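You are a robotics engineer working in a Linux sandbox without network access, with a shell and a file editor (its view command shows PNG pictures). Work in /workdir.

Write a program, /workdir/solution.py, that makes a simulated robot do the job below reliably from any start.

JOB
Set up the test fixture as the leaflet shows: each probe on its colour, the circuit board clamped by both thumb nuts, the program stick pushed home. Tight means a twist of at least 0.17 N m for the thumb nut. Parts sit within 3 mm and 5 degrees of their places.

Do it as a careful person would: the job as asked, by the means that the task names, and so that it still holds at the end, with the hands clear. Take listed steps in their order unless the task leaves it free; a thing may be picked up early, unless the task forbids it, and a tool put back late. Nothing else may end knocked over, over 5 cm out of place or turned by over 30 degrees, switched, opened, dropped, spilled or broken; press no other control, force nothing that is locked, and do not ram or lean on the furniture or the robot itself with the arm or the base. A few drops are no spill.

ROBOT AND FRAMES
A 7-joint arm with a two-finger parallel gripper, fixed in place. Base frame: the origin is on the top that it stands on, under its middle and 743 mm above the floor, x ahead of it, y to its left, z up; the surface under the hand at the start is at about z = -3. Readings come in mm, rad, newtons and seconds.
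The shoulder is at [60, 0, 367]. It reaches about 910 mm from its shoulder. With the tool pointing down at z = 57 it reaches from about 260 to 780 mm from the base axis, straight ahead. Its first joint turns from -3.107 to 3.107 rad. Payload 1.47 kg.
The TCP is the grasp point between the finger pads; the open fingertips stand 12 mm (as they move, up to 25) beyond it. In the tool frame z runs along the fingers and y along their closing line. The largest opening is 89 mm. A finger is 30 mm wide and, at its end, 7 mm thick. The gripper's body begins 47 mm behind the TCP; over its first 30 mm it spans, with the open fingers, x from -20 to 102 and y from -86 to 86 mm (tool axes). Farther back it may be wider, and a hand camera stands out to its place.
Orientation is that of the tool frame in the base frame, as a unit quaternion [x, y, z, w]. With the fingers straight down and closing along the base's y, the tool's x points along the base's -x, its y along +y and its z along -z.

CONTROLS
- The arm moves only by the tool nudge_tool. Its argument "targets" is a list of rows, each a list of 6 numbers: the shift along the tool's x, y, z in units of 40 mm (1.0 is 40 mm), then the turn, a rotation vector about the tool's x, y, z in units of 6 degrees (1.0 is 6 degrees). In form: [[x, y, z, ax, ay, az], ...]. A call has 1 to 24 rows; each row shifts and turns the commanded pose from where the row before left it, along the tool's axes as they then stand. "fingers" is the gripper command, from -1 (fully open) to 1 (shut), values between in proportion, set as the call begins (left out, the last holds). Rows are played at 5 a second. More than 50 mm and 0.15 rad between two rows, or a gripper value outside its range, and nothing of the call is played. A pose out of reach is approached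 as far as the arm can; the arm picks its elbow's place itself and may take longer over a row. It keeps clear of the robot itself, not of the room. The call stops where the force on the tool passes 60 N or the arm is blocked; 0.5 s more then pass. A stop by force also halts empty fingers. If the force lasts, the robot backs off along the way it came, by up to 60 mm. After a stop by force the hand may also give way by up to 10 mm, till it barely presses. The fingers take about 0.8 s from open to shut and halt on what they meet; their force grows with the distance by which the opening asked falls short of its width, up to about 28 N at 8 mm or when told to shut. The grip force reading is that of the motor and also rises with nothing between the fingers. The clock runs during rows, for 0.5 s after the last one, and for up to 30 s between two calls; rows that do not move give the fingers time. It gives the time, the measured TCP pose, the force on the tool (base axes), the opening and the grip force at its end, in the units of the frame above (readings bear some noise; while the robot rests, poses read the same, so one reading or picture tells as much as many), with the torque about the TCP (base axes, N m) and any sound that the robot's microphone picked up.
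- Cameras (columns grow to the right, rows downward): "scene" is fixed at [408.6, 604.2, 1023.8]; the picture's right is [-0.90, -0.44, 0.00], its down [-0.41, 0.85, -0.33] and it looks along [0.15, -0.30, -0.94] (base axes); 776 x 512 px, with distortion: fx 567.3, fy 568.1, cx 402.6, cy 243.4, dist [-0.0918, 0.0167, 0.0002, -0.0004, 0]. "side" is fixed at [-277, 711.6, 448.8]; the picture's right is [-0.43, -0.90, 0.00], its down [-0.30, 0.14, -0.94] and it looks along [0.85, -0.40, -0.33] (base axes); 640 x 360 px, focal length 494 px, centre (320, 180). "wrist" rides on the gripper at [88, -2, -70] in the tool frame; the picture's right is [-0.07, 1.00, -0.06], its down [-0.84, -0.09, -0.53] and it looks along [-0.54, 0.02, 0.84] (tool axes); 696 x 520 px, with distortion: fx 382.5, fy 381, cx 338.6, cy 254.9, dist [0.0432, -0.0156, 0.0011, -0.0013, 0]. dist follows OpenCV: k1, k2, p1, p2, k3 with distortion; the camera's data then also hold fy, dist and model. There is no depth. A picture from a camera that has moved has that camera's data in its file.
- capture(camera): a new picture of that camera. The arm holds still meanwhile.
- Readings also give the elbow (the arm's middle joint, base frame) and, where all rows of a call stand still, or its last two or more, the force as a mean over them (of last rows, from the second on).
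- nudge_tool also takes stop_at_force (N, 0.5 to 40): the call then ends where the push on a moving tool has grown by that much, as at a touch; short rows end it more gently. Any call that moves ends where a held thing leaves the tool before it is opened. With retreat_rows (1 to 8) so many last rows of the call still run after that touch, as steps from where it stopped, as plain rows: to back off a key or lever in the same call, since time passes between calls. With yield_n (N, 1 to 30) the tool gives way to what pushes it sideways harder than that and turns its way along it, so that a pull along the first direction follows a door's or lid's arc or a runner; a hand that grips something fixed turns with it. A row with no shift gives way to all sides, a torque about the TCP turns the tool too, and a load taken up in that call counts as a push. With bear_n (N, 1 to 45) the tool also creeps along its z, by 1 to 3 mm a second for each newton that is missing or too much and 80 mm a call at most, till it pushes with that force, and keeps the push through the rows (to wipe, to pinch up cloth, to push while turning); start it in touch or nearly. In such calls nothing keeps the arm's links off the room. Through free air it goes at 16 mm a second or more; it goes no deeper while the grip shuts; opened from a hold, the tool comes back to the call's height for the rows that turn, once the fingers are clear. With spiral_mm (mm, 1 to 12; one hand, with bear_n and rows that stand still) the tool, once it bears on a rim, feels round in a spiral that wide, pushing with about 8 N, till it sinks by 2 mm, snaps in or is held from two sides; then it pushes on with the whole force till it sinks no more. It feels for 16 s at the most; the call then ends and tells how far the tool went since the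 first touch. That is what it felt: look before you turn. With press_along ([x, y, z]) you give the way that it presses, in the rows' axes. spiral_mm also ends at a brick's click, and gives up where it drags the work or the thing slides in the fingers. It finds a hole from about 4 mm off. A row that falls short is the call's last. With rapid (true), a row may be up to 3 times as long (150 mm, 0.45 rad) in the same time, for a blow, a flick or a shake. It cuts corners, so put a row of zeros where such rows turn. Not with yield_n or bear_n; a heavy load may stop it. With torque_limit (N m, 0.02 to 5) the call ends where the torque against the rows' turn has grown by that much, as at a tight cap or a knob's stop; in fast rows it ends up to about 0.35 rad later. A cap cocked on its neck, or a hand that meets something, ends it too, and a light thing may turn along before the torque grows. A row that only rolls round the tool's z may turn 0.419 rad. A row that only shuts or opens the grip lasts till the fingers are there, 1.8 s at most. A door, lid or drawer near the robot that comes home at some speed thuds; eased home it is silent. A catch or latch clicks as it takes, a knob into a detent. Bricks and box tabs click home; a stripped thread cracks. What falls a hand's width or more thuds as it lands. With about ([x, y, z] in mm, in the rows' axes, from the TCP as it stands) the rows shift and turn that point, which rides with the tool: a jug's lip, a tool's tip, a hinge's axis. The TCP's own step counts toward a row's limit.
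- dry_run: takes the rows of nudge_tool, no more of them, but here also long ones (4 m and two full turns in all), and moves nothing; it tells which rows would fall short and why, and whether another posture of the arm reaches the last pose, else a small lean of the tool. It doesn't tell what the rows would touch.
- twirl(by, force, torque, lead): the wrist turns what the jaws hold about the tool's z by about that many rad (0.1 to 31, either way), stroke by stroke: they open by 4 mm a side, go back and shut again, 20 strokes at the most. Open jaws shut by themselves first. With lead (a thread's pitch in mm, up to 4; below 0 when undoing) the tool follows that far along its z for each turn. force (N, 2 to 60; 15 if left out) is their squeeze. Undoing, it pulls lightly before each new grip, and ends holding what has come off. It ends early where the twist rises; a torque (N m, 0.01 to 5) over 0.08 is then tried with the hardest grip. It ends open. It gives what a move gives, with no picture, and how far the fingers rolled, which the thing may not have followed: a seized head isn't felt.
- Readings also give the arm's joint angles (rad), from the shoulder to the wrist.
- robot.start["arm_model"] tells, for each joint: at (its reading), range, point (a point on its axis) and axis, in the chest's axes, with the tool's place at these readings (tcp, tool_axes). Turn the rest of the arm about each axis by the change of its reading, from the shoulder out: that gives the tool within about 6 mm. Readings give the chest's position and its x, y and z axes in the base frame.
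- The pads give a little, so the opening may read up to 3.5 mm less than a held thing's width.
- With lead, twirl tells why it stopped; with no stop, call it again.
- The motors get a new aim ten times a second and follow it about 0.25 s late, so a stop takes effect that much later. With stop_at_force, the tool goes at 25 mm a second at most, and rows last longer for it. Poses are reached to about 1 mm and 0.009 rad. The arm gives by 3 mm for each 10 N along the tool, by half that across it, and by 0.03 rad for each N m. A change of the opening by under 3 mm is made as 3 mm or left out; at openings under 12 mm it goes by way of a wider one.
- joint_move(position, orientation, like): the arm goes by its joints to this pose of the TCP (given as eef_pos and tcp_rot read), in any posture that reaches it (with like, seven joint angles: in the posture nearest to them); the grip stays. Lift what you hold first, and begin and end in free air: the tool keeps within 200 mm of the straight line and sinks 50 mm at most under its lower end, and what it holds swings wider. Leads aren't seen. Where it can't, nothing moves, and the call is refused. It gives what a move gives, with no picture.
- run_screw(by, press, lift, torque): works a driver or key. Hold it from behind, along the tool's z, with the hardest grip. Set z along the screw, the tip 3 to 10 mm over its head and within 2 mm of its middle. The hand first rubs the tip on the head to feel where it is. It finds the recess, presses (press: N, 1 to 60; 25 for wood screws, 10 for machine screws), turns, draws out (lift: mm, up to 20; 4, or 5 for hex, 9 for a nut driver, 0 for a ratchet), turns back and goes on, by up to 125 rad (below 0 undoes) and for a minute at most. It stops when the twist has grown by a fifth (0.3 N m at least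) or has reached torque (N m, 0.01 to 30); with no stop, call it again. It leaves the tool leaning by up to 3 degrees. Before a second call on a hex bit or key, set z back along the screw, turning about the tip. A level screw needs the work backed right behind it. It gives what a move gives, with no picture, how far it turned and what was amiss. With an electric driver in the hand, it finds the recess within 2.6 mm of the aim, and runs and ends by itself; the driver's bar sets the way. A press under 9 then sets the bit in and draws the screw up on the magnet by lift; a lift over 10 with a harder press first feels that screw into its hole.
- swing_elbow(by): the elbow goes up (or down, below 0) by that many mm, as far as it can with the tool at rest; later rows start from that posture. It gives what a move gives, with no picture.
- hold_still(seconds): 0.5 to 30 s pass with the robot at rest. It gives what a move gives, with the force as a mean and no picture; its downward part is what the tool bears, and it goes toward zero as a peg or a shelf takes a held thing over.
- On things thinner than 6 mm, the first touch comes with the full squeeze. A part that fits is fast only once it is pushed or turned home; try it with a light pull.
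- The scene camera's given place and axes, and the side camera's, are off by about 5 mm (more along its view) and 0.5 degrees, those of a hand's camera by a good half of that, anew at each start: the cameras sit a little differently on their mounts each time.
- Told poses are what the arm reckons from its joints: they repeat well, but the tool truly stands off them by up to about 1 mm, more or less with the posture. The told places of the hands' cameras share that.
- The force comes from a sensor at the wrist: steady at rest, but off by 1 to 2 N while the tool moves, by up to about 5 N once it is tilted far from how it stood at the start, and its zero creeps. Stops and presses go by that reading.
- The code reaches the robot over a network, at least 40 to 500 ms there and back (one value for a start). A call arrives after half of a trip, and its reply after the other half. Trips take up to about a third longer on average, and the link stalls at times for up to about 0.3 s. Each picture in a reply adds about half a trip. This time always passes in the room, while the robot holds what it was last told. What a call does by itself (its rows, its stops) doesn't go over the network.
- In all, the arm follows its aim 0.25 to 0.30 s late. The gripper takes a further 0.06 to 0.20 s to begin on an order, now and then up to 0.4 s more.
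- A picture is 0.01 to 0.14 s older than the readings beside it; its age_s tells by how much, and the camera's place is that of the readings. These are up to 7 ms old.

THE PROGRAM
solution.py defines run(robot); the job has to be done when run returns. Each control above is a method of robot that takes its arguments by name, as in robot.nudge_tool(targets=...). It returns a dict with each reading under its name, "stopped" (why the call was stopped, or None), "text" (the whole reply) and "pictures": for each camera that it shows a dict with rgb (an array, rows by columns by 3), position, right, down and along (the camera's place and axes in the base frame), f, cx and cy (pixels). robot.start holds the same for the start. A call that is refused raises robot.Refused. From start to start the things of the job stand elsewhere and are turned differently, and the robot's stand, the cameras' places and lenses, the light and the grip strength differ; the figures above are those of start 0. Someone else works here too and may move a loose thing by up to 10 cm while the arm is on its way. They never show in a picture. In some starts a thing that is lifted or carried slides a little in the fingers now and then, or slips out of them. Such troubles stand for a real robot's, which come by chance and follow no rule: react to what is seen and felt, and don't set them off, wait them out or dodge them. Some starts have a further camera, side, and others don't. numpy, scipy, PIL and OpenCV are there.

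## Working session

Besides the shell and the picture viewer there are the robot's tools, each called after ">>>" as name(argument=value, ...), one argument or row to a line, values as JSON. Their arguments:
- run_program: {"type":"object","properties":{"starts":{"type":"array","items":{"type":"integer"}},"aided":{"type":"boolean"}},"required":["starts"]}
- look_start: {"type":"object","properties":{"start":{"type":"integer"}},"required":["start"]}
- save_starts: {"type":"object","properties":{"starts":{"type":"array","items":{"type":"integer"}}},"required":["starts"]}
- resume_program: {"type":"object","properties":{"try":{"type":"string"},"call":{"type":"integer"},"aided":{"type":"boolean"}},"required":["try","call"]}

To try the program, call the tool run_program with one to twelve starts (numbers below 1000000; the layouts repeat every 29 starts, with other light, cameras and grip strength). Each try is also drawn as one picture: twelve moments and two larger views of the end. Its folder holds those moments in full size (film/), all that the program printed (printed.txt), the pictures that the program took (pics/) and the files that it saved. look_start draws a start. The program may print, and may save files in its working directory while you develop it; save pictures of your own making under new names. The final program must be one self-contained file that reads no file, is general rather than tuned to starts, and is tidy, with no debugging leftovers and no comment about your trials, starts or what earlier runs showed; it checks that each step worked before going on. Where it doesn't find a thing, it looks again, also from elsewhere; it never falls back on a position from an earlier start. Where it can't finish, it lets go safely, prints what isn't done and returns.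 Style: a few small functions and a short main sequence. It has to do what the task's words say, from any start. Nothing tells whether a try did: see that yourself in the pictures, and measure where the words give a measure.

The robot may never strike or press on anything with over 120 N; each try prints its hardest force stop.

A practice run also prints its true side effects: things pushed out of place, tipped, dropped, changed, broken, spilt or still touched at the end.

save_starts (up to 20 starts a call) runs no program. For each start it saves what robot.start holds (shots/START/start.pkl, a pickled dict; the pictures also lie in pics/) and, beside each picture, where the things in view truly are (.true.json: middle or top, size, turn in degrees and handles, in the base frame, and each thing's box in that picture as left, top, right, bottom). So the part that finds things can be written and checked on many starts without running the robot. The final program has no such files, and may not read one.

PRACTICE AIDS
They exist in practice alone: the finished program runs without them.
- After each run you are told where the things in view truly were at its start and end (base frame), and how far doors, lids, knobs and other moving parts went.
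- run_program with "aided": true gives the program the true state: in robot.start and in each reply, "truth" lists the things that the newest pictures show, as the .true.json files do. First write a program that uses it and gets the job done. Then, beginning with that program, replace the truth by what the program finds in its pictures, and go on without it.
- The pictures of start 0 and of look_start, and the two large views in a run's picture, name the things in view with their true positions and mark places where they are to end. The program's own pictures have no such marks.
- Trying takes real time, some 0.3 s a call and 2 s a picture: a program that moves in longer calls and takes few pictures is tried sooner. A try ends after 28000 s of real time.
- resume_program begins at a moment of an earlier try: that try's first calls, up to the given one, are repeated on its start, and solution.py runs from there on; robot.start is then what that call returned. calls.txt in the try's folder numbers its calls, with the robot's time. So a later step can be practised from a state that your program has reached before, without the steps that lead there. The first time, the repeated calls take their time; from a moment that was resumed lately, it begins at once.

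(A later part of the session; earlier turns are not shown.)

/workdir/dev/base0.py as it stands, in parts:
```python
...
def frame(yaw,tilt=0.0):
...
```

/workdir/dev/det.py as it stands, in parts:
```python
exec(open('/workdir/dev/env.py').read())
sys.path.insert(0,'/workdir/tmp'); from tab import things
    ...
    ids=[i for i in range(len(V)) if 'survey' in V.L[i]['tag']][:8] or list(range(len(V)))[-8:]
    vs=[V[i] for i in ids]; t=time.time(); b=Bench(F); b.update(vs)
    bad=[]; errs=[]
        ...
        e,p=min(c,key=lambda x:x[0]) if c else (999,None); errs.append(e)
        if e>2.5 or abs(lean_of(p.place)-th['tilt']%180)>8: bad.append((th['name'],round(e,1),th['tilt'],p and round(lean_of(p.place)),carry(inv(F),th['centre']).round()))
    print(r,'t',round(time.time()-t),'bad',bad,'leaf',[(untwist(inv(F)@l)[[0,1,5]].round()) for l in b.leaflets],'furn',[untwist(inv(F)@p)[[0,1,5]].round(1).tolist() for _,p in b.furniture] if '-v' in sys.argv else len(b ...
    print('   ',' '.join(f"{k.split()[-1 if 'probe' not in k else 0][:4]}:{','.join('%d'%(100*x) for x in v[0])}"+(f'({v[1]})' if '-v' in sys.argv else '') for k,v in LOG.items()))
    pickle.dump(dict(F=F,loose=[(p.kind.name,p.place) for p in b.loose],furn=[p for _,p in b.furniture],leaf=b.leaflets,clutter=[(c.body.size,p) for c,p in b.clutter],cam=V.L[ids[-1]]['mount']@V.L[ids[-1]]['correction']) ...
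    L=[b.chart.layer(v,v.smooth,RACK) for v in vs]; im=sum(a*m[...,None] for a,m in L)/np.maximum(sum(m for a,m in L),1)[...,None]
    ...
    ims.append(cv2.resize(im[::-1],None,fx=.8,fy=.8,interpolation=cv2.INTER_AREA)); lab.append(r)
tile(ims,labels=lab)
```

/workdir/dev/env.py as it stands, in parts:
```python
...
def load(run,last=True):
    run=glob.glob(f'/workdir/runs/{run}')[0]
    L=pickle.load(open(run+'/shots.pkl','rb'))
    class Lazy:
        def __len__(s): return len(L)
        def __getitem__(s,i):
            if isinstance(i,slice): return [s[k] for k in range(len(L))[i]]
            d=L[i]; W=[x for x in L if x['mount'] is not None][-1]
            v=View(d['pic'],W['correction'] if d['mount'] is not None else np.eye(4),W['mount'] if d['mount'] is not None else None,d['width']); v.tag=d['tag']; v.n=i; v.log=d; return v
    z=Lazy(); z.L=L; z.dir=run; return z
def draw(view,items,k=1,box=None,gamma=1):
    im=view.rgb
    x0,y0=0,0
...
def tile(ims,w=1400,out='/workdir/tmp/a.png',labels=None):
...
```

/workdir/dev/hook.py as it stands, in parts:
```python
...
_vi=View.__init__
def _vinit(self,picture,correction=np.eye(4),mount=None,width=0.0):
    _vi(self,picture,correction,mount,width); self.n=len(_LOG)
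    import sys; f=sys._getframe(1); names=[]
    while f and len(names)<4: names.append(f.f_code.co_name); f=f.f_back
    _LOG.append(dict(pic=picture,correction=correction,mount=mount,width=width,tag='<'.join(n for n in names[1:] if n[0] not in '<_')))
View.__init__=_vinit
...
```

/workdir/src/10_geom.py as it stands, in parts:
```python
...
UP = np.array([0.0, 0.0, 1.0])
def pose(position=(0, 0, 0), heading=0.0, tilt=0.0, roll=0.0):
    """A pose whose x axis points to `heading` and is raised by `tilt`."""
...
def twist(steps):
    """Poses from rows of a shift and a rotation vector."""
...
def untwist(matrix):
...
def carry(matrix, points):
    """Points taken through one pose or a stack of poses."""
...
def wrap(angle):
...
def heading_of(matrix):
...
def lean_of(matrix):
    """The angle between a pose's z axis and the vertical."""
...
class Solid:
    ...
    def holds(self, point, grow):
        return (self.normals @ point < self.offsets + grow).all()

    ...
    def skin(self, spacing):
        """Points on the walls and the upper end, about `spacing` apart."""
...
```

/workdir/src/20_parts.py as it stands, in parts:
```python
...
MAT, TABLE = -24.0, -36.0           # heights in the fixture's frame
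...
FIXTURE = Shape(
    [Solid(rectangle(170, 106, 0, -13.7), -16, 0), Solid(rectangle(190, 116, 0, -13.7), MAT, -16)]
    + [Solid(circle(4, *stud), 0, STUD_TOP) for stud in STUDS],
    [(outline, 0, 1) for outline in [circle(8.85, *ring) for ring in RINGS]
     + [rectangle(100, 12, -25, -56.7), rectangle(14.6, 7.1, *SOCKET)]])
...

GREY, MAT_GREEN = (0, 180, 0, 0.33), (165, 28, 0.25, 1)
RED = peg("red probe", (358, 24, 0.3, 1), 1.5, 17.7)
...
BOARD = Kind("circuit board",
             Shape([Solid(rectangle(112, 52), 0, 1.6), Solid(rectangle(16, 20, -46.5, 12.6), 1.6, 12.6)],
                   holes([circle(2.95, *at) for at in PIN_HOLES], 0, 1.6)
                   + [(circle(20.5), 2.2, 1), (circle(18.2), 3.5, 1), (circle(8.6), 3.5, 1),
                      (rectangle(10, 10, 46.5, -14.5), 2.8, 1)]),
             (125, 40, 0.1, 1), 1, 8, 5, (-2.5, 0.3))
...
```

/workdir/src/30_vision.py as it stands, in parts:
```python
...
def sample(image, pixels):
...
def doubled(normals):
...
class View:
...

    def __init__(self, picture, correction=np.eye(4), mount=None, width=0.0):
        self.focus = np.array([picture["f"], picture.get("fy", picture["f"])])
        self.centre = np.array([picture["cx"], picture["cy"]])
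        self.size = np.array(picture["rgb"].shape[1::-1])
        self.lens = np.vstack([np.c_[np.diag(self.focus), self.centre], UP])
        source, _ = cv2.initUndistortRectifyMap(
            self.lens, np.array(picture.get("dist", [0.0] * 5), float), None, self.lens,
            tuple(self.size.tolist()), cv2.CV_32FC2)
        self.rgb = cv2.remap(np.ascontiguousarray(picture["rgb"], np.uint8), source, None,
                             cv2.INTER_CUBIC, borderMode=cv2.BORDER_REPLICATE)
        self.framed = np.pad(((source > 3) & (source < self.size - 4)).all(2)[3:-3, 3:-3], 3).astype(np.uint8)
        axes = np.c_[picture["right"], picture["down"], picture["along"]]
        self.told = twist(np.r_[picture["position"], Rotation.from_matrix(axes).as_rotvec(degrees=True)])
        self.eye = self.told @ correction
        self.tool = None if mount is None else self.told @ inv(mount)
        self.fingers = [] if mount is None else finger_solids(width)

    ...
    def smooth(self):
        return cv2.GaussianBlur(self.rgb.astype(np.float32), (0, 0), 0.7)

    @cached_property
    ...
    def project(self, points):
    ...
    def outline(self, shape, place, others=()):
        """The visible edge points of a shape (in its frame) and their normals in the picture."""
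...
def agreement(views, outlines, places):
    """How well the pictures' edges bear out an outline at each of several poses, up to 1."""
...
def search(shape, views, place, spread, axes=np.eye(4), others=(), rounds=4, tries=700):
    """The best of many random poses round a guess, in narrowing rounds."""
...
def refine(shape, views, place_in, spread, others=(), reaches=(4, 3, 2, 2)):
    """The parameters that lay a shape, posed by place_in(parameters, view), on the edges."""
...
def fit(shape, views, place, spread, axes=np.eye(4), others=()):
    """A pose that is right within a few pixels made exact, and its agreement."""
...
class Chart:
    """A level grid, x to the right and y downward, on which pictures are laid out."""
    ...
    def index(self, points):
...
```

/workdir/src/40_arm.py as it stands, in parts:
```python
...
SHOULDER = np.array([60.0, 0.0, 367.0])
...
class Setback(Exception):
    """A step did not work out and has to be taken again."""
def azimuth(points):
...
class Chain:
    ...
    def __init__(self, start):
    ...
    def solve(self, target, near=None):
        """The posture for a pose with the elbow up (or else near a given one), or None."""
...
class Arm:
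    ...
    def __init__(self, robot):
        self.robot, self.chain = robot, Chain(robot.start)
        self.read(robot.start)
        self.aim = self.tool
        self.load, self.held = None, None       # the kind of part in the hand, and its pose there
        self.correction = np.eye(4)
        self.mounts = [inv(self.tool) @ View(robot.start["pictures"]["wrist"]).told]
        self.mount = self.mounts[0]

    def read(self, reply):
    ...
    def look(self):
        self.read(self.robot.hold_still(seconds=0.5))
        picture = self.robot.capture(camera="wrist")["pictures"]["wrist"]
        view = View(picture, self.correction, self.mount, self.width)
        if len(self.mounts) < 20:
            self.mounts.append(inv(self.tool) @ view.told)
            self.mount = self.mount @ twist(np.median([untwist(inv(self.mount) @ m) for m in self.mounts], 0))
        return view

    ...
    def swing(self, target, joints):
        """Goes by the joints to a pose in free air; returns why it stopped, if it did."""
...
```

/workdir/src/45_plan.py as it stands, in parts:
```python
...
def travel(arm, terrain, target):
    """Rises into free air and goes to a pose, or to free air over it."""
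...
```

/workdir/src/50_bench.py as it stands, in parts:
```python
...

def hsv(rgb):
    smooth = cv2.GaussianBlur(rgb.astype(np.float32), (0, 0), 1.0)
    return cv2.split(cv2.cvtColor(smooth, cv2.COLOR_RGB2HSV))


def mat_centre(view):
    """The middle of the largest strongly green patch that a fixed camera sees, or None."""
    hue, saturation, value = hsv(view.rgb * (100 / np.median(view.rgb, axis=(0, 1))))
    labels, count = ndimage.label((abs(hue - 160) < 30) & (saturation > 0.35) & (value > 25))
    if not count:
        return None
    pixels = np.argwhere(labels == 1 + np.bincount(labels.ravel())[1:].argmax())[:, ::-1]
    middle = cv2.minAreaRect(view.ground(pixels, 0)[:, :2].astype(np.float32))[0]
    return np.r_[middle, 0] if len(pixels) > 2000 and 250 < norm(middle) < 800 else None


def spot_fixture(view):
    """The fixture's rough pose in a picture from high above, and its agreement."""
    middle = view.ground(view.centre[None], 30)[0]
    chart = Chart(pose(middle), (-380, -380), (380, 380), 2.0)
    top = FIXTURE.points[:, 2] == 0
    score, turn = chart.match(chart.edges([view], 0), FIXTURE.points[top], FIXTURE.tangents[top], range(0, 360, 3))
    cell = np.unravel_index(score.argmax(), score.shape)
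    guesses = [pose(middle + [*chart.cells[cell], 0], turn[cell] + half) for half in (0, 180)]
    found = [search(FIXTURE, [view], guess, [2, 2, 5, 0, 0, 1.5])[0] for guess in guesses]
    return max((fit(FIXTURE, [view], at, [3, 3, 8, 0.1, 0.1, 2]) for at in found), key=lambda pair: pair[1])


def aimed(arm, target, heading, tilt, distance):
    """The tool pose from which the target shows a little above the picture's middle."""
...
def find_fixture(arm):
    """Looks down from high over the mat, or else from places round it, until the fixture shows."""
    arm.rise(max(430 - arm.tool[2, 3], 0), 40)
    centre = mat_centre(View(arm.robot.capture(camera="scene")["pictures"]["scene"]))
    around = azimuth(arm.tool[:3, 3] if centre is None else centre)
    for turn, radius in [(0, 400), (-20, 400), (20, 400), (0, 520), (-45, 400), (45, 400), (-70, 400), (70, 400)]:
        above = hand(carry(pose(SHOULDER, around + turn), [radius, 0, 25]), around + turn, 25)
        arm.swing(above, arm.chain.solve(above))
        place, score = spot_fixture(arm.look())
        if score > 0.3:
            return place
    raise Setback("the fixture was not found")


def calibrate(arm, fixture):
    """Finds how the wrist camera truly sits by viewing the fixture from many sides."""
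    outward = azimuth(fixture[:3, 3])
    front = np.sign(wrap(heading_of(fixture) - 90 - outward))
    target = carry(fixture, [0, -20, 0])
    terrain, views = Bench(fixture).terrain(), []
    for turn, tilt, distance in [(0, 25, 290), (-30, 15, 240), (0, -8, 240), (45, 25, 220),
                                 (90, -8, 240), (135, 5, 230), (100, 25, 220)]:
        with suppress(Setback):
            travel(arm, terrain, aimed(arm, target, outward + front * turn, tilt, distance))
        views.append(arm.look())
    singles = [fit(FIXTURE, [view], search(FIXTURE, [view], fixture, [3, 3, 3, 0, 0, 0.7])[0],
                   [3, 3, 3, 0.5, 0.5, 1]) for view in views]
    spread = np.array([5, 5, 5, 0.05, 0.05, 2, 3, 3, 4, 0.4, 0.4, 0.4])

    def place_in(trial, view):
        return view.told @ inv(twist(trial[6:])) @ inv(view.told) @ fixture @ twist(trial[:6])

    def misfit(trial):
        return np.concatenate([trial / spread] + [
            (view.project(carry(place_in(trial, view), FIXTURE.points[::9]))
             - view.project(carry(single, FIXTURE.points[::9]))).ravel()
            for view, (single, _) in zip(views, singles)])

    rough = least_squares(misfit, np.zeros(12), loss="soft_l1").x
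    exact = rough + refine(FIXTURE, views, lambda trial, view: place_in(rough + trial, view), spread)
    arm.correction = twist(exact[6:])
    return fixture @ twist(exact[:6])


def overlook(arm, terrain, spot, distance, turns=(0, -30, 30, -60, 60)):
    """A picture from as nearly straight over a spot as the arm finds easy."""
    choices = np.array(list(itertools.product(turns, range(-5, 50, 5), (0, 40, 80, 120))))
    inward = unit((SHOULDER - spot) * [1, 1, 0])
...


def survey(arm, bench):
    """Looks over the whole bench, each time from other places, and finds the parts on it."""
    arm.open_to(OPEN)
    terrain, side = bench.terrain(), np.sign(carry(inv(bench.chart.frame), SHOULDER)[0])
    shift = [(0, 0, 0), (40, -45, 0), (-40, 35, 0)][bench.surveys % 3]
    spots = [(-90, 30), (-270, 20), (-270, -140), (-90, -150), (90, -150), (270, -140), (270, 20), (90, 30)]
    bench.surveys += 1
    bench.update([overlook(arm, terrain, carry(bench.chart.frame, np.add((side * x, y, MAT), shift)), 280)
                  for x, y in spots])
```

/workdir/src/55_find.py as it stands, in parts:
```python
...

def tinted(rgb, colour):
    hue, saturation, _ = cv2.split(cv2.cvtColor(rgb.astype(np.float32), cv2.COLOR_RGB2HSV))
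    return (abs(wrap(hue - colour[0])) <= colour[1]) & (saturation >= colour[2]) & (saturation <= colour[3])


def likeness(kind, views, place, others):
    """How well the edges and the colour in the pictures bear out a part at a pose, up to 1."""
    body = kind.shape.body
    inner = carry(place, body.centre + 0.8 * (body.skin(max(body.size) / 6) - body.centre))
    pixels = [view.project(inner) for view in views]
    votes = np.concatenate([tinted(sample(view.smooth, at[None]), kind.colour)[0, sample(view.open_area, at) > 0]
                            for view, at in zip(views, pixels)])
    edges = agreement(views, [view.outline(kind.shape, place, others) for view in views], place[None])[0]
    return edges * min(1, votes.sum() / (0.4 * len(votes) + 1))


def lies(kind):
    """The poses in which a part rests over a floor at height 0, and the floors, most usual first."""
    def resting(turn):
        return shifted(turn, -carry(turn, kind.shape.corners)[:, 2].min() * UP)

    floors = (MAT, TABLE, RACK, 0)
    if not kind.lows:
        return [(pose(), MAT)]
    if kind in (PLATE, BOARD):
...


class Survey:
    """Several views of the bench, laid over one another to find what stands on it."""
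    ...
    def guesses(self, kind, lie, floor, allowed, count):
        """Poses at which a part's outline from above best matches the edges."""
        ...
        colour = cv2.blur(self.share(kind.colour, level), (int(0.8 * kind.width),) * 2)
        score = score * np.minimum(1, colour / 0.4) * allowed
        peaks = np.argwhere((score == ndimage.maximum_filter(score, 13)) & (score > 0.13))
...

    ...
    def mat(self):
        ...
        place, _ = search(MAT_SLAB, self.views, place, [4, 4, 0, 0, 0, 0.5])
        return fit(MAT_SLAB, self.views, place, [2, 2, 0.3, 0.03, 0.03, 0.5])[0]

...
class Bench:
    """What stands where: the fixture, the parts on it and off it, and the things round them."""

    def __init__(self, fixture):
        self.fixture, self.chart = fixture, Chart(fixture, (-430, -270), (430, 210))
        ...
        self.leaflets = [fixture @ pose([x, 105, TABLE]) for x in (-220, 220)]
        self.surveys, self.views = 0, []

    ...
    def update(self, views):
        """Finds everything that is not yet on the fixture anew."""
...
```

```bash
cd /workdir && python - <<'E'
p='/workdir/src/30_vision.py'; s=open(p).read()
s=s.replace("def __init__(self, picture, correction=np.eye(4), mount=None, width=0.0):\n","def __init__(self, picture, correction=np.eye(4), mount=None, width=0.0, white=(1, 1, 1)):\n        self.white = np.float32(white)\n")
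s=s.replace("cv2.GaussianBlur(self.rgb.astype(np.float32), (0, 0), 0.7)\n","cv2.GaussianBlur(self.rgb / self.white, (0, 0), 0.7)\n")
open(p,'w').write(s)
p='/workdir/src/40_arm.py'; s=open(p).read()
s=s.replace("        self.correction = np.eye(4)\n","        self.correction, self.white = np.eye(4), np.ones(3)\n").replace("self.mount, self.width)","self.mount, self.width, self.white)")
open(p,'w').write(s)
p='/workdir/src/50_bench.py'; s=open(p).read()
a=s.index("def hsv(rgb)"); b=s.index("def mat_centre")
s=s[:a]+'''def tinted(rgb, colour):
    hue, saturation, _ = cv2.split(cv2.cvtColor(rgb.astype(np.float32), cv2.COLOR_RGB2HSV))
    return (abs(wrap(hue - colour[0])) <= colour[1]) & (saturation >= colour[2]) & (saturation <= colour[3])


def colour_cast(views):
    """The tint that a camera gives to the grey things in its pictures."""
    greys = np.vstack([view.smooth[tinted(view.smooth, (0, 180, 0, 0.3)) & (abs(view.smooth[..., 1] - 130) < 70)]
                       for view in views] + [np.ones(3)])
    return np.median(greys / greys[:, 1:2], axis=0)


'''+s[b:]
s=s.replace('''    hue, saturation, value = hsv(view.rgb * (100 / np.median(view.rgb, axis=(0, 1))))
    labels, count = ndimage.label((abs(hue - 160) < 30) & (saturation > 0.35) & (value > 25))
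''','''    green = tinted(view.smooth / colour_cast([view]), (160, 30, 0.35, 1))
    labels, count = ndimage.label(ndimage.binary_opening(green & (view.smooth[..., 1] > 25)))
''')
s=s.replace("    arm.correction = twist(exact[6:])\n","    arm.correction, arm.white = twist(exact[6:]), colour_cast(views)\n")
open(p,'w').write(s)
p='/workdir/src/20_parts.py'; s=open(p).read()
s=s.replace("(0, 180, 0, 0.33)","(0, 180, 0, 0.2)")
open(p,'w').write(s)
p='/workdir/src/55_find.py'; s=open(p).read()
a=s.index("def tinted"); b=s.index("def lies")
s=s[:a]+'''def likeness(kind, views, place, others):
    """How well the colour and the edges on all sides bear out a part at a pose, up to 1."""
    body = kind.shape.body
    inner = carry(place, body.centre + 0.8 * (body.skin(min(body.size[:2]) / 6) - body.centre))
    votes, found, counts = [], np.zeros(6), np.zeros(6)
    for view in views:
        pixels = view.project(inner)
        votes += list(tinted(sample(view.smooth, pixels[None]), kind.colour)[0, sample(view.open_area, pixels) > 0])
        points, normals = view.outline(kind.shape, place, others)
        if len(points):
            around = (points - body.centre) / body.size @ place[:3, :3].T
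            sides = (np.degrees(np.arctan2(around[:, 1], around[:, 0])) // 60).astype(int) % 6
            strengths = (sample(view.field, view.project(carry(place, points))) * doubled(normals)).sum(1)
            found, counts = found + np.bincount(sides, strengths, 6), counts + np.bincount(sides, None, 6)
    edges = np.sqrt(np.maximum(found, 0) * counts).sum() ** 2 / max(counts.sum(), 15) ** 2
    return edges * min(1, sum(votes) / (0.3 * len(votes) + 1))


'''+s[b:]
s=s.replace("colour / 0.4","colour / 0.3")
open(p,'w').write(s)
p='/workdir/dev/hook.py'; s=open(p).read()
s=s.replace("mount=None,width=0.0):","mount=None,width=0.0,white=(1,1,1)):").replace("_vi(self,picture,correction,mount,width)","_vi(self,picture,correction,mount,width,white)").replace("width=width,","width=width,white=white,")
open(p,'w').write(s)
p='/workdir/dev/env.py'; s=open(p).read()
s=s.replace("d['width']);","d['width'],W.get('white',(1,1,1)));").replace("z.dir=run; return z","z.dir=run\n    if 'white' not in L[-1]: [x for x in L if x['mount'] is not None][-1]['white']=colour_cast(z[3:10])\n    return z")
open(p,'w').write(s)
E
export OMP_NUM_THREADS=1 OPENBLAS_NUM_THREADS=1; (python dev/det.py 007_start5 008_start9 009_start0 009_start4 > tmp/o1 &) ; sleep 5; python dev/det.py '009_start2*' 009_start8 >tmp/o2; cat tmp/o1 tmp/o2
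```

```text
007_start5 t 43 bad [('circuit board', 999, 0, None, array([235.,  22.,  -7.]))] leaf [array([-63., 150.,  -1.])] furn 3
    rack:62 hold:22,19 plat:81 boar:15,8 brid:64 stic:59 nut:67,67 red:64,54,9 yell:70,64 blue:62,56 slee:81,71,28 pin:57,53,10
008_start9 t 38 bad [('thumb nut', np.float64(128.2), 0, 2, array([  70., -196.,  -17.]))] leaf [array([ 67., 137.,  -3.])] furn 3
    rack:57 hold:56,17 plat:80 boar:69 brid:68 stic:67,11 nut:69,30,28 red:70,68 yell:73,66 blue:68,63,3 slee:83,47,28 pin:73,68,9
009_start0 t 43 bad [('circuit board', 999, 0, None, array([237.,  20.,  -5.]))] leaf [array([-34., 156.,  -4.])] furn 3
    rack:56 hold:22,13 plat:74 boar:12,10 brid:54 stic:54 nut:66,66 red:59,48,10 yell:61,56 blue:56,46 slee:78,76,22 pin:46,43,7
009_start4 t 153 bad [('red probe', np.float64(2.8), 0, 1, array([-210., -127.,   -6.])), ('blue probe', np.float64(51.8), 0, 2, array([-209., -177.,   -6.])), ('blue probe', np.float64(3.1), 5, 2, array([-164., -198.,   -7.])), ('red probe', np.float64(48.5), 0, 1, array([-164., -127.,   -6.])), ('yellow probe', np.float64(2.6), 0, 2, array([-256., -129.,   -6.])), ('locating pin', np.float64(2.9), 0, 1, array([-302., -129.,   -2.])), ('spacer sleeve', np.float64(106.3), 0, 4, array([ -80., -190.,  -17.])), ('circuit board', np.float64(2.5), 0, 0, array([224.,  31.,  -6.])), ('clamp bridge', np.float64(3.5), 0, 0, array([200., -95., -11.])), ('thumb nut', np.float64(50.0), 0, 2, array([  86., -184.,  -16.])), ('program stick', np.float64(2.7), 90, 91, array([ 219., -199.,  -18.]))] leaf [array([-11., 113.,  -3.])] furn 3
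    rack:42,34 hold:27,16 plat:35,18 boar:38,6 brid:36,14 stic:33,12 nut:42,32,28 red:28,28,26 yell:64,52 blue:33,31,28 slee:49,33,25 pin:43,35,24
009_start20 t 152 bad [('red probe', np.float64(10.5), 0, 1, array([-301., -179.,   -7.])), ('yellow probe', np.float64(12.3), 0, 1, array([-209., -176.,   -7.])), ('blue probe', np.float64(10.2), 0, 4, array([-255., -178.,   -7.])), ('blue probe', np.float64(2.9), 0, 2, array([-210., -127.,   -7.])), ('red probe', np.float64(3.8), 0, 2, array([-302., -129.,   -7.])), ('yellow probe', np.float64(4.0), 0, 2, array([-256., -128.,   -7.])), ('locating pin', np.float64(3.4), 0, 3, array([-164., -126.,   -2.])), ('spacer sleeve', np.float64(270.1), 0, 2, array([ 20.,  69., -17.])), ('circuit board', np.float64(3.1), 0, 1, array([233.,  15.,  -5.])), ('thumb nut', np.float64(2.6), 0, 0, array([ 195., -203.,  -16.])), ('program stick', 999, 90, None, array([ 248., -102.,  -18.]))] leaf [array([-154.,  141.,   12.])] furn 2
    rack:45 hold:14,9 plat:40,14 boar:39 brid:38,10 stic:19,7 nut:60,50,34 red:46,42,27 yell:56,51,32 blue:55,24,13 slee:54,42,38 pin:30,27,23
009_start21 t 48 bad [('spacer sleeve', np.float64(126.7), 90, 1, array([  49., -222.,  -28.]))] leaf [array([-27., 155.,  -4.])] furn 3
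    rack:52 hold:44,19 plat:67 boar:54 brid:56,17 stic:53 nut:59,57 red:55,45 yell:56,54 blue:46,41,23 slee:79,47,36 pin:56,41,19
009_start22 t 58 bad [('red probe', np.float64(68.4), 0, 1, array([-165., -124.,   -6.])), ('thumb nut', np.float64(147.0), 0, 2, array([  53., -185.,  -16.])), ('program stick', np.float64(16.4), 0, 91, array([ 235., -157.,    0.]))] leaf [array([ 69., 158.,   4.])] furn 2
    rack:53 hold:17,14 plat:76 boar:59 brid:62,24 stic:23,18 nut:65,23,22 red:72,41,21 yell:77,66 blue:67,56 slee:74,44,19 pin:61,47
009_start24 t 38 bad [] leaf [array([ 91., 140.,   4.])] furn 3
    rack:59 hold:55,20 plat:79 boar:68 brid:68 stic:59 nut:71,69,43 red:66,65 yell:71,67 blue:63,56 slee:82,75 pin:56,41,28
009_start26 t 39 bad [('spacer sleeve', np.float64(146.0), 0, 88, array([150.,  30., -16.])), ('thumb nut', np.float64(90.8), 0, 1, array([ 172., -143.,  -16.]))] leaf [array([-93., 155.,   7.])] furn 2
    rack:16 hold:22 plat:78 boar:62 brid:63 stic:64 nut:65,24,22 red:61,56,17 yell:67,63 blue:56,53 slee:41,22,19 pin:54,50,5
009_start8 t 32 bad [('thumb nut', np.float64(87.1), 0, 2, array([ 140., -192.,  -16.]))] leaf [array([ 49., 126.,   3.])] furn 2
    rack:33 hold:17 plat:81 boar:66 brid:62,17 stic:57 nut:70,44,27 red:65,60 yell:69,64 blue:62,61 slee:84,83 pin:56,56,13
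```

View /workdir/tmp/a.png

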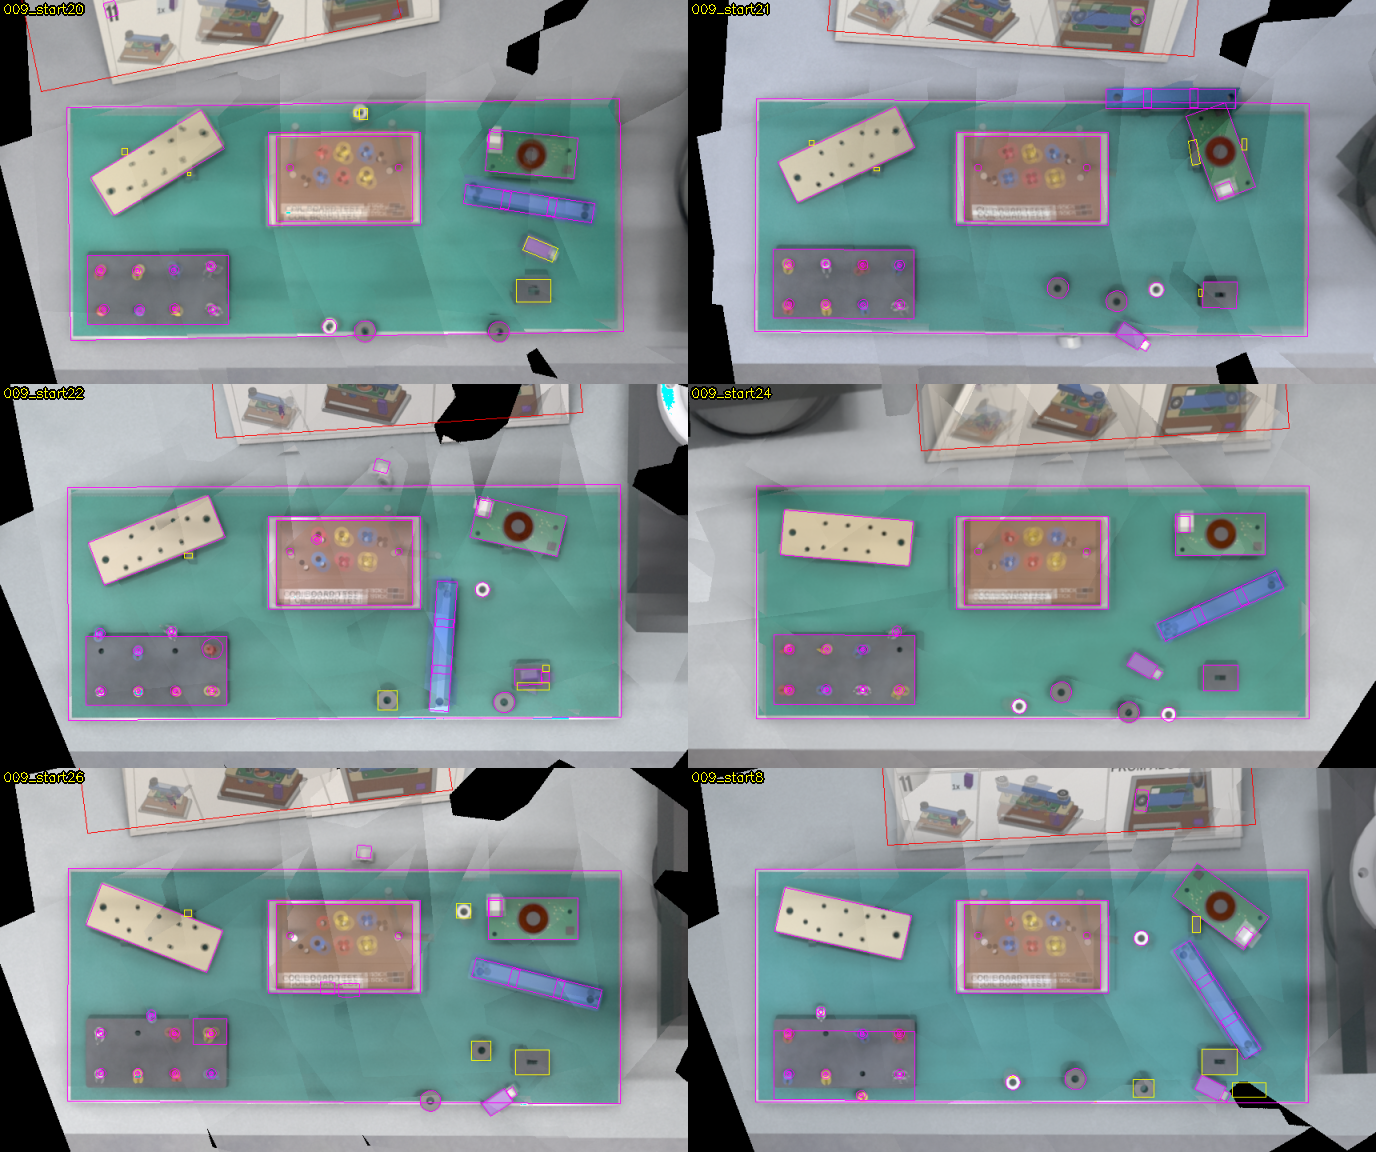

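```bash
cd /workdir && cat > tmp/t1.py <<'E'
exec(open('/workdir/dev/env.py').read())
sys.path.insert(0,'/workdir/tmp'); from tab import things
for s in (0,4,5,8,9,20,21,22,24,26):
    b=pickle.load(open(f'tmp/bench{s}.pkl','rb')); V=load(sorted(glob.glob(f'runs/*_start{s}'))[-1][5:]); F=b['F']
    print(s,untwist(inv(F)@b['furn'][0])[:3],untwist(V.L[-1]['correction']),[round(agreement([v],[v.outline(FIXTURE,F)],F[None])[0],2).item() for v in V[2:10]])
V=load('009_start0'); F=pickle.load(open(V.dir+'/F.pkl','rb'))[0]; sv=Survey(Chart(F,(-430,-270),(430,210)),V[-8:])
for g in sv.guesses(BOARD,pose(12*UP),MAT,1,3): print(untwist(inv(F)@g),likeness(BOARD,sv.views,g,[]))
E
python tmp/t1.py
```

```text
0 [  0.15 -63.6    0.53] [-1.65 -1.92 -0.44 -0.13 -0.03 -0.06] [0.69, 0.67, 0.65, 0.6, 0.68, 0.63, 0.68, 0.69]
4 [  1.07 -63.12   0.34] [ 0.98  3.59  3.71  0.21 -0.68  1.3 ] [0.67, 0.72, 0.69, 0.68, 0.72, 0.66, 0.7, 0.72]
5 [ -0.01 -63.15   0.63] [-2.85 -0.26 -0.53 -0.35 -0.05  0.26] [0.72, 0.72, 0.7, 0.67, 0.72, 0.66, 0.68, 0.73]
8 [ -0.26 -63.22   1.11] [-1.92  0.74  5.25 -0.16  0.05 -0.23] [0.73, 0.71, 0.68, 0.67, 0.72, 0.66, 0.69, 0.73]
9 [  0.15 -62.89   0.66] [-1.16  4.6  -1.89  0.12  0.15 -0.17] [0.73, 0.71, 0.68, 0.63, 0.66, 0.63, 0.67, 0.67]
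20 [  0.86 -65.28   0.4 ] [-0.62  0.72  6.65  0.09 -0.41  1.  ] [0.71, 0.69, 0.69, 0.65, 0.69, 0.63, 0.67, 0.71]
21 [ -0.39 -62.74   0.14] [-4.66  2.49  8.01  0.29  0.46 -0.48] [0.7, 0.7, 0.67, 0.64, 0.71, 0.62, 0.65, 0.71]
22 [  0.15 -63.45   0.67] [-0.41  0.67  1.64  0.04 -0.1   0.32] [0.72, 0.7, 0.68, 0.62, 0.7, 0.65, 0.71, 0.72]
24 [  0.29 -63.17   0.32] [-2.7   3.44 -0.59  0.02 -0.1   0.03] [0.71, 0.72, 0.7, 0.65, 0.71, 0.65, 0.7, 0.69]
26 [  0.31 -63.28   1.59] [-1.91  2.74  6.44  0.14  0.15 -0.18] [0.73, 0.69, 0.67, 0.62, 0.68, 0.64, 0.69, 0.71]
[235.    21.   -12.     0.     0.    32.14] 0.5870680536515048
[201.     2.   -12.     0.     0.    18.75] 0.10195720062293745
[ 269.     41.    -12.     -0.      0.   -148.39] 0.1193565127041733
```

```bash
cd /workdir && cat > tmp/t1.py <<'E'
exec(open('/workdir/dev/env.py').read())
sys.path.insert(0,'/workdir/tmp'); from tab import things
for s in (4,20,21,26,8,5):
    V=load(sorted(glob.glob(f'runs/*_start{s}'))[-1][5:]); F=pickle.load(open(V.dir+'/F.pkl','rb'))[0]; C=V.L[-1]['correction']
    vs=V[2:]
    print(s,'was',untwist(C),'lean',lean_of(F).round(2))
    if s in (20,):
      for v in vs:
        T,sc=fit(FIXTURE,[v],search(FIXTURE,[v],F,[2,2,2,0,0,.5])[0],[3,3,3,.5,.5,1]); print('   ',untwist(inv(F)@T),round(sc,2),v.project(F[:3,3]).round())
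    for v in vs: v.eye=v.told
    spread=np.array([5,5,5,.05,.05,2,3,3,5,.4,.4,.4]); x=np.r_[np.zeros(6),untwist(C)]
    def place_in(trial, view): return view.told @ inv(twist(trial[6:])) @ inv(view.told) @ F @ twist(trial[:6])
    for sub in (vs[1:8],vs):
        x=x+refine(FIXTURE,sub,lambda t,v:place_in(x+t,v),spread,reaches=(6,4,4,3,3,2,2,2)); print('  ->',x)
E
python tmp/t1.py
```

```text
4 was [ 0.98  3.59  3.71  0.21 -0.68  1.3 ] lean 0.12
  -> [ 0.01 -0.01 -0.    0.02 -0.02 -0.02  0.96  3.53  3.69  0.19 -0.68  1.31]
  -> [-0.35  0.03 -0.01  0.02 -0.01  1.14  0.73  3.41  3.85  0.17 -0.47  0.18]
20 was [-0.62  0.72  6.65  0.09 -0.41  1.  ] lean 0.12
    [-0.26 -0.06 -0.44  0.72  0.1   0.03] 0.71 [388. 200.]
    [-0.05  0.   -0.44  0.48  0.16 -0.02] 0.69 [381. 217.]
    [ 0.03  0.07  0.02 -0.04 -0.46  0.04] 0.69 [385. 198.]
    [ 0.26 -0.02 -0.56 -0.05 -0.29  0.02] 0.66 [386. 211.]
    [-0.02 -0.06  0.49 -0.1  -0.03  0.01] 0.69 [376. 241.]
    [ 0.29 -0.   -0.01  0.22  0.19 -0.08] 0.64 [350. 234.]
    [-0.03 -0.05  0.33 -0.21  0.48  0.05] 0.67 [327. 226.]
    [-0.21  0.05  0.06  0.01 -0.14  0.03] 0.71 [342. 246.]
    [-0.89 -1.83  0.08 -0.28 -0.66  0.14] 0.68 [303. 364.]
    [-1.28 -4.62 -0.38  0.26 -0.01 -0.  ] 0.53 [306. 640.]
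    [ 0.28 -1.34  1.12 -0.04  0.18  1.22] 0.45 [463. 673.]
    [ 2.32 -0.5  -1.88  0.31 -0.2   0.06] 0.66 [539. 428.]
    [ 2.18  2.14 -0.81  0.08  0.34  0.19] 0.71 [644. 175.]
    [-0.  0.  0.  0. -0. -0.] 0.0 [1003. -185.]
    [-0.  0.  0.  0. -0. -0.] 0.0 [  121. -2020.]
    [-1.38  1.71  0.09 -0.63  1.06  0.02] 0.73 [296.  54.]
  -> [ 0.01 -0.   -0.01  0.02  0.03 -0.05 -0.64  0.71  6.7   0.09 -0.41  1.05]
  -> [-0.35  0.06  0.08  0.05 -0.01  1.09 -1.04  0.37  6.85 -0.01 -0.17 -0.05]
21 was [-4.66  2.49  8.01  0.29  0.46 -0.48] lean 0.07
  -> [-0.01 -0.   -0.01 -0.02  0.01  0.06 -4.67  2.48  8.03  0.29  0.47 -0.53]
  -> [ 0.12 -0.02  0.02 -0.03  0.02 -0.47 -4.63  2.51  8.08  0.31  0.4  -0.01]
26 was [-1.91  2.74  6.44  0.14  0.15 -0.18] lean 0.19
  -> [-0.01 -0.   -0.    0.02  0.01  0.02 -1.97  2.72  6.45  0.14  0.17 -0.19]
  -> [ 0.03  0.01  0.1   0.05 -0.01 -0.15 -1.74  2.98  6.39  0.19  0.1  -0.03]
8 was [-1.92  0.74  5.25 -0.16  0.05 -0.23] lean 0.08
  -> [ 0.01 -0.   -0.01 -0.01  0.01 -0.02 -1.96  0.71  5.26 -0.17  0.06 -0.22]
  -> [-0.01 -0.06 -0.01  0.01 -0.06 -0.05 -1.58  0.67  5.43 -0.16 -0.03 -0.21]
5 was [-2.85 -0.26 -0.53 -0.35 -0.05  0.26] lean 0.06
  -> [-0.   -0.   -0.04 -0.02 -0.01  0.02 -2.83 -0.32 -0.49 -0.36 -0.06  0.24]
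  -> [-0.03  0.03  0.01 -0.01  0.03  0.05 -3.28 -0.03 -0.37 -0.3   0.06  0.23]
```

```bash
cd /workdir && python - <<'E'
p='/workdir/src/50_bench.py'; s=open(p).read()
a=s.index("def calibrate"); b=s.index("def overlook")
s=s[:a]+'''def circle_fixture(arm, bench):
    """Pictures of the fixture from many sides, each with it in another part of the frame."""
    outward = azimuth(bench.fixture[:3, 3])
    front = np.sign(wrap(heading_of(bench.fixture) - 90 - outward))
    terrain, views = bench.terrain(), []
    for turn, tilt, distance, x, y in [(-30, 15, 240, 0, -20), (0, -8, 220, 0, -80), (0, 0, 180, 0, 10),
                                       (45, 25, 190, 0, -20), (90, -8, 210, -70, -20), (90, -8, 210, 70, -20),
                                       (135, 5, 200, 0, -20)]:
        with suppress(Setback):
            travel(arm, terrain, aimed(arm, carry(bench.fixture, [x, y, 0]), outward + front * turn, tilt, distance))
            views.append(arm.look())
    return views


def calibrate(views, fixture):
    """The fixture's exact pose, and how the wrist camera sits off its told place."""
    spread, marks, singles = np.array([5, 5, 5, 0, 0, 2, 3, 3, 5, 0.4, 0.4, 0.4]), FIXTURE.points[::9], []
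    for view in views:
        if (sample(view.open_area, view.project(carry(fixture, marks))) > 0).mean() > 0.7:
            place, _ = search(FIXTURE, [view], fixture, [4, 4, 4, 0, 0, 0.7])
            singles.append((view, *fit(FIXTURE, [view], place, [3, 3, 3, 0.5, 0.5, 1])))
    singles = [(view, place) for view, place, score in singles if score > 0.4]
    if len(singles) < 4:
        raise Setback("the fixture showed in too few pictures")

    def place_in(trial, view):
        return view.eye @ inv(view.told @ twist(trial[6:])) @ fixture @ twist(trial[:6])

    def misfit(scaled):
        return np.concatenate([scaled] + [
            (view.project(carry(place_in(scaled * spread, view), marks)) - view.project(carry(place, marks))).ravel()
            for view, place in singles])

    rough = least_squares(misfit, np.zeros(12), loss="soft_l1").x * spread
    exact = rough + refine(FIXTURE, [view for view, _ in singles],
                           lambda trial, view: place_in(rough + trial, view), spread)
    return fixture @ twist(exact[:6]), twist(exact[6:])


'''+s[b:]
s=s.replace("[3, 3, 8, 0.1, 0.1, 2]","[3, 3, 8, 0, 0, 2]")
s=s.replace('''        arm.swing(above, arm.chain.solve(above))
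        place, score = spot_fixture(arm.look())
        if score > 0.3:
            return place
''','''        joints = arm.chain.solve(above)
        if joints is not None:
            arm.swing(above, joints)
        view = arm.look()
        place, score = spot_fixture(view)
        if score > 0.4:
            arm.white = colour_cast(view)
            return place
''')
a=s.index("def colour_cast"); b=s.index("def mat_centre")
s=s[:a]+'''def colour_cast(view):
    """The tint that a camera gives to the grey things in its picture."""
    greys = view.smooth[tinted(view.smooth, (0, 180, 0, 0.3)) & (abs(view.smooth[..., 1] - 130) < 70)]
    return np.median(greys / greys[:, 1:2], axis=0) if len(greys) else np.ones(3)


'''+s[b:]
s=s.replace("colour_cast([view])","colour_cast(view)")
a=s.index("def survey")
s=s[:a]+'''def survey(arm, bench):
    """Pictures of the whole bench, each time from other places."""
    terrain, side = bench.terrain(), np.sign(carry(inv(bench.chart.frame), SHOULDER)[0])
    shift = [(0, 0, 0), (40, -45, 0), (-40, 35, 0)][bench.surveys % 3]
    spots = [(-90, 40), (-260, 20), (-260, -150), (-80, -180), (90, -180), (260, -160), (260, 20), (90, 40)]
    bench.surveys += 1
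    return [overlook(arm, terrain, carry(bench.chart.frame, np.add((side * x, y, MAT), shift)), 280) for x, y in spots]


def explore(arm):
    """Finds the fixture, calibrates the wrist camera on it and finds the parts."""
    bench = Bench(find_fixture(arm))
    around, over = circle_fixture(arm, bench), survey(arm, bench)
    fixture, arm.correction = calibrate(around + over, bench.fixture)
    for view in over:
        view.eye = view.told @ arm.correction
    bench = Bench(fixture, surveys=1)
    bench.update(over)
    return bench


'''
open(p,'w').write(s)
p='/workdir/src/55_find.py'; s=open(p).read()
s=s.replace("def __init__(self, fixture):","def __init__(self, fixture, surveys=0):").replace("self.views = 0, []","self.views = surveys, []")
s=s.replace("[2, 2, 0.3, 0.03, 0.03, 0.5]","[2, 2, 0, 0, 0, 0.5]")
open(p,'w').write(s)
p='/workdir/src/10_geom.py'; s=open(p).read()
s=s.replace('''        return (self.normals @ point < self.offsets + grow).all()''','''        """Whether the point lies in this solid once its walls are moved out by `grow`."""
        return (self.normals @ point < self.offsets + grow * (self.normals[:, 2] == 0)).all()''')
open(p,'w').write(s)
p='/workdir/dev/env.py'; s=open(p).read()
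s=s.replace("colour_cast(z[3:10])","colour_cast(z[2])")
open(p,'w').write(s)
p='/workdir/dev/det.py'; s=open(p).read()
s=s.replace("F=pickle.load(open(V.dir+'/F.pkl','rb'))[0]; ","")
s=s.replace("vs=[V[i] for i in ids]; t=time.time();","""al=V[2:ids[-1]+1]; vs=al[-8:]
    for v in al: v.eye=v.told
    F,C=calibrate(al[1:],spot_fixture(al[0])[0])
    for v in al: v.eye=v.told@C
    t=time.time();""").replace("V.L[ids[-1]]['correction']","C,C=C").replace("round(e,1)","round(float(e),1)").replace("carry(inv(F),th['centre']).round())","carry(inv(F),th['centre']).astype(int).tolist())").replace("'leaf',[(untwist(inv(F)@l)[[0,1,5]].round()) for l in b.leaflets],","")
s=s.replace("tile(ims,labels=lab)","for i,l in zip(ims,lab): cv2.imwrite(f'/workdir/tmp/det_{l.split(\"start\")[1]}.png',i[...,::-1])")
open(p,'w').write(s)
E
cat > dev/pdet.sh <<'E'
export OMP_NUM_THREADS=1 OPENBLAS_NUM_THREADS=1 OPENCV_FOR_THREADS_NUM=1
cd /workdir/runs; ls -d $@ | xargs -P2 -n1 python ../dev/det.py
E
bash dev/pdet.sh 007_start5 008_start9 '009*'
```

```text
007_start5 t 30 bad [] furn 3
    rack:63 hold:57,21 plat:81 boar:67 brid:64 stic:57 nut:68,67,33 red:64,56 yell:70,66 blue:62,57 slee:81,53,27 pin:57,54
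008_start9 t 32 bad [] furn 3
    rack:60 hold:55,18 plat:80 boar:69 brid:68,17 stic:68,8 nut:69,69,38 red:70,68 yell:72,65 blue:67,64,4 slee:83,59,53 pin:72,68,8
009_start0 t 30 bad [] furn 3
    rack:57 hold:52,19 plat:79 boar:64,10 brid:56 stic:56 nut:69,66,36 red:61,52 yell:64,59 blue:56,55 slee:81,79,53 pin:50,50,5
009_start20 t 31 bad [] furn 3
    rack:60 hold:54,13 plat:80 boar:63,6 brid:60 stic:60 nut:62,59,47 red:68,62 yell:69,68 blue:67,59 slee:82,77,53 pin:53,51
009_start22 t 29 bad [] furn 3
    rack:54 hold:38,20 plat:81 boar:64 brid:67 stic:55 nut:68,66,33 red:71,62 yell:76,69 blue:69,57 slee:82,55 pin:60,54
009_start21 t 31 bad [] furn 3
    rack:59 hold:54,17 plat:79 boar:64 brid:57 stic:55 nut:66,65,36 red:60,59 yell:68,65 blue:56,56 slee:83,50,24 pin:65,55,13
009_start26 t 31 bad [] furn 3
    rack:56 hold:53,18 plat:80 boar:64 brid:64 stic:64 nut:68,66,36 red:66,65 yell:71,65 blue:66,56 slee:80,54,24 pin:60,60,5
009_start24 t 40 bad [] furn 3
    rack:61 hold:55,21 plat:78 boar:68,8 brid:68 stic:59 nut:71,69,42 red:65,65 yell:71,67 blue:62,56 slee:82,69,54 pin:56,41,27
009_start4 t 31 bad [] furn 3
    rack:57 hold:54,20 plat:80 boar:63 brid:64 stic:59,8 nut:70,65,37 red:62,60 yell:69,69 blue:57,50 slee:84,81,54 pin:60,60,6
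009_start8 t 30 bad [] furn 3
    rack:61 hold:54,21 plat:82 boar:66 brid:62,17 stic:57,4 nut:70,70,39 red:65,60 yell:69,61 blue:61,61 slee:83,83,51 pin:56,55,8
```

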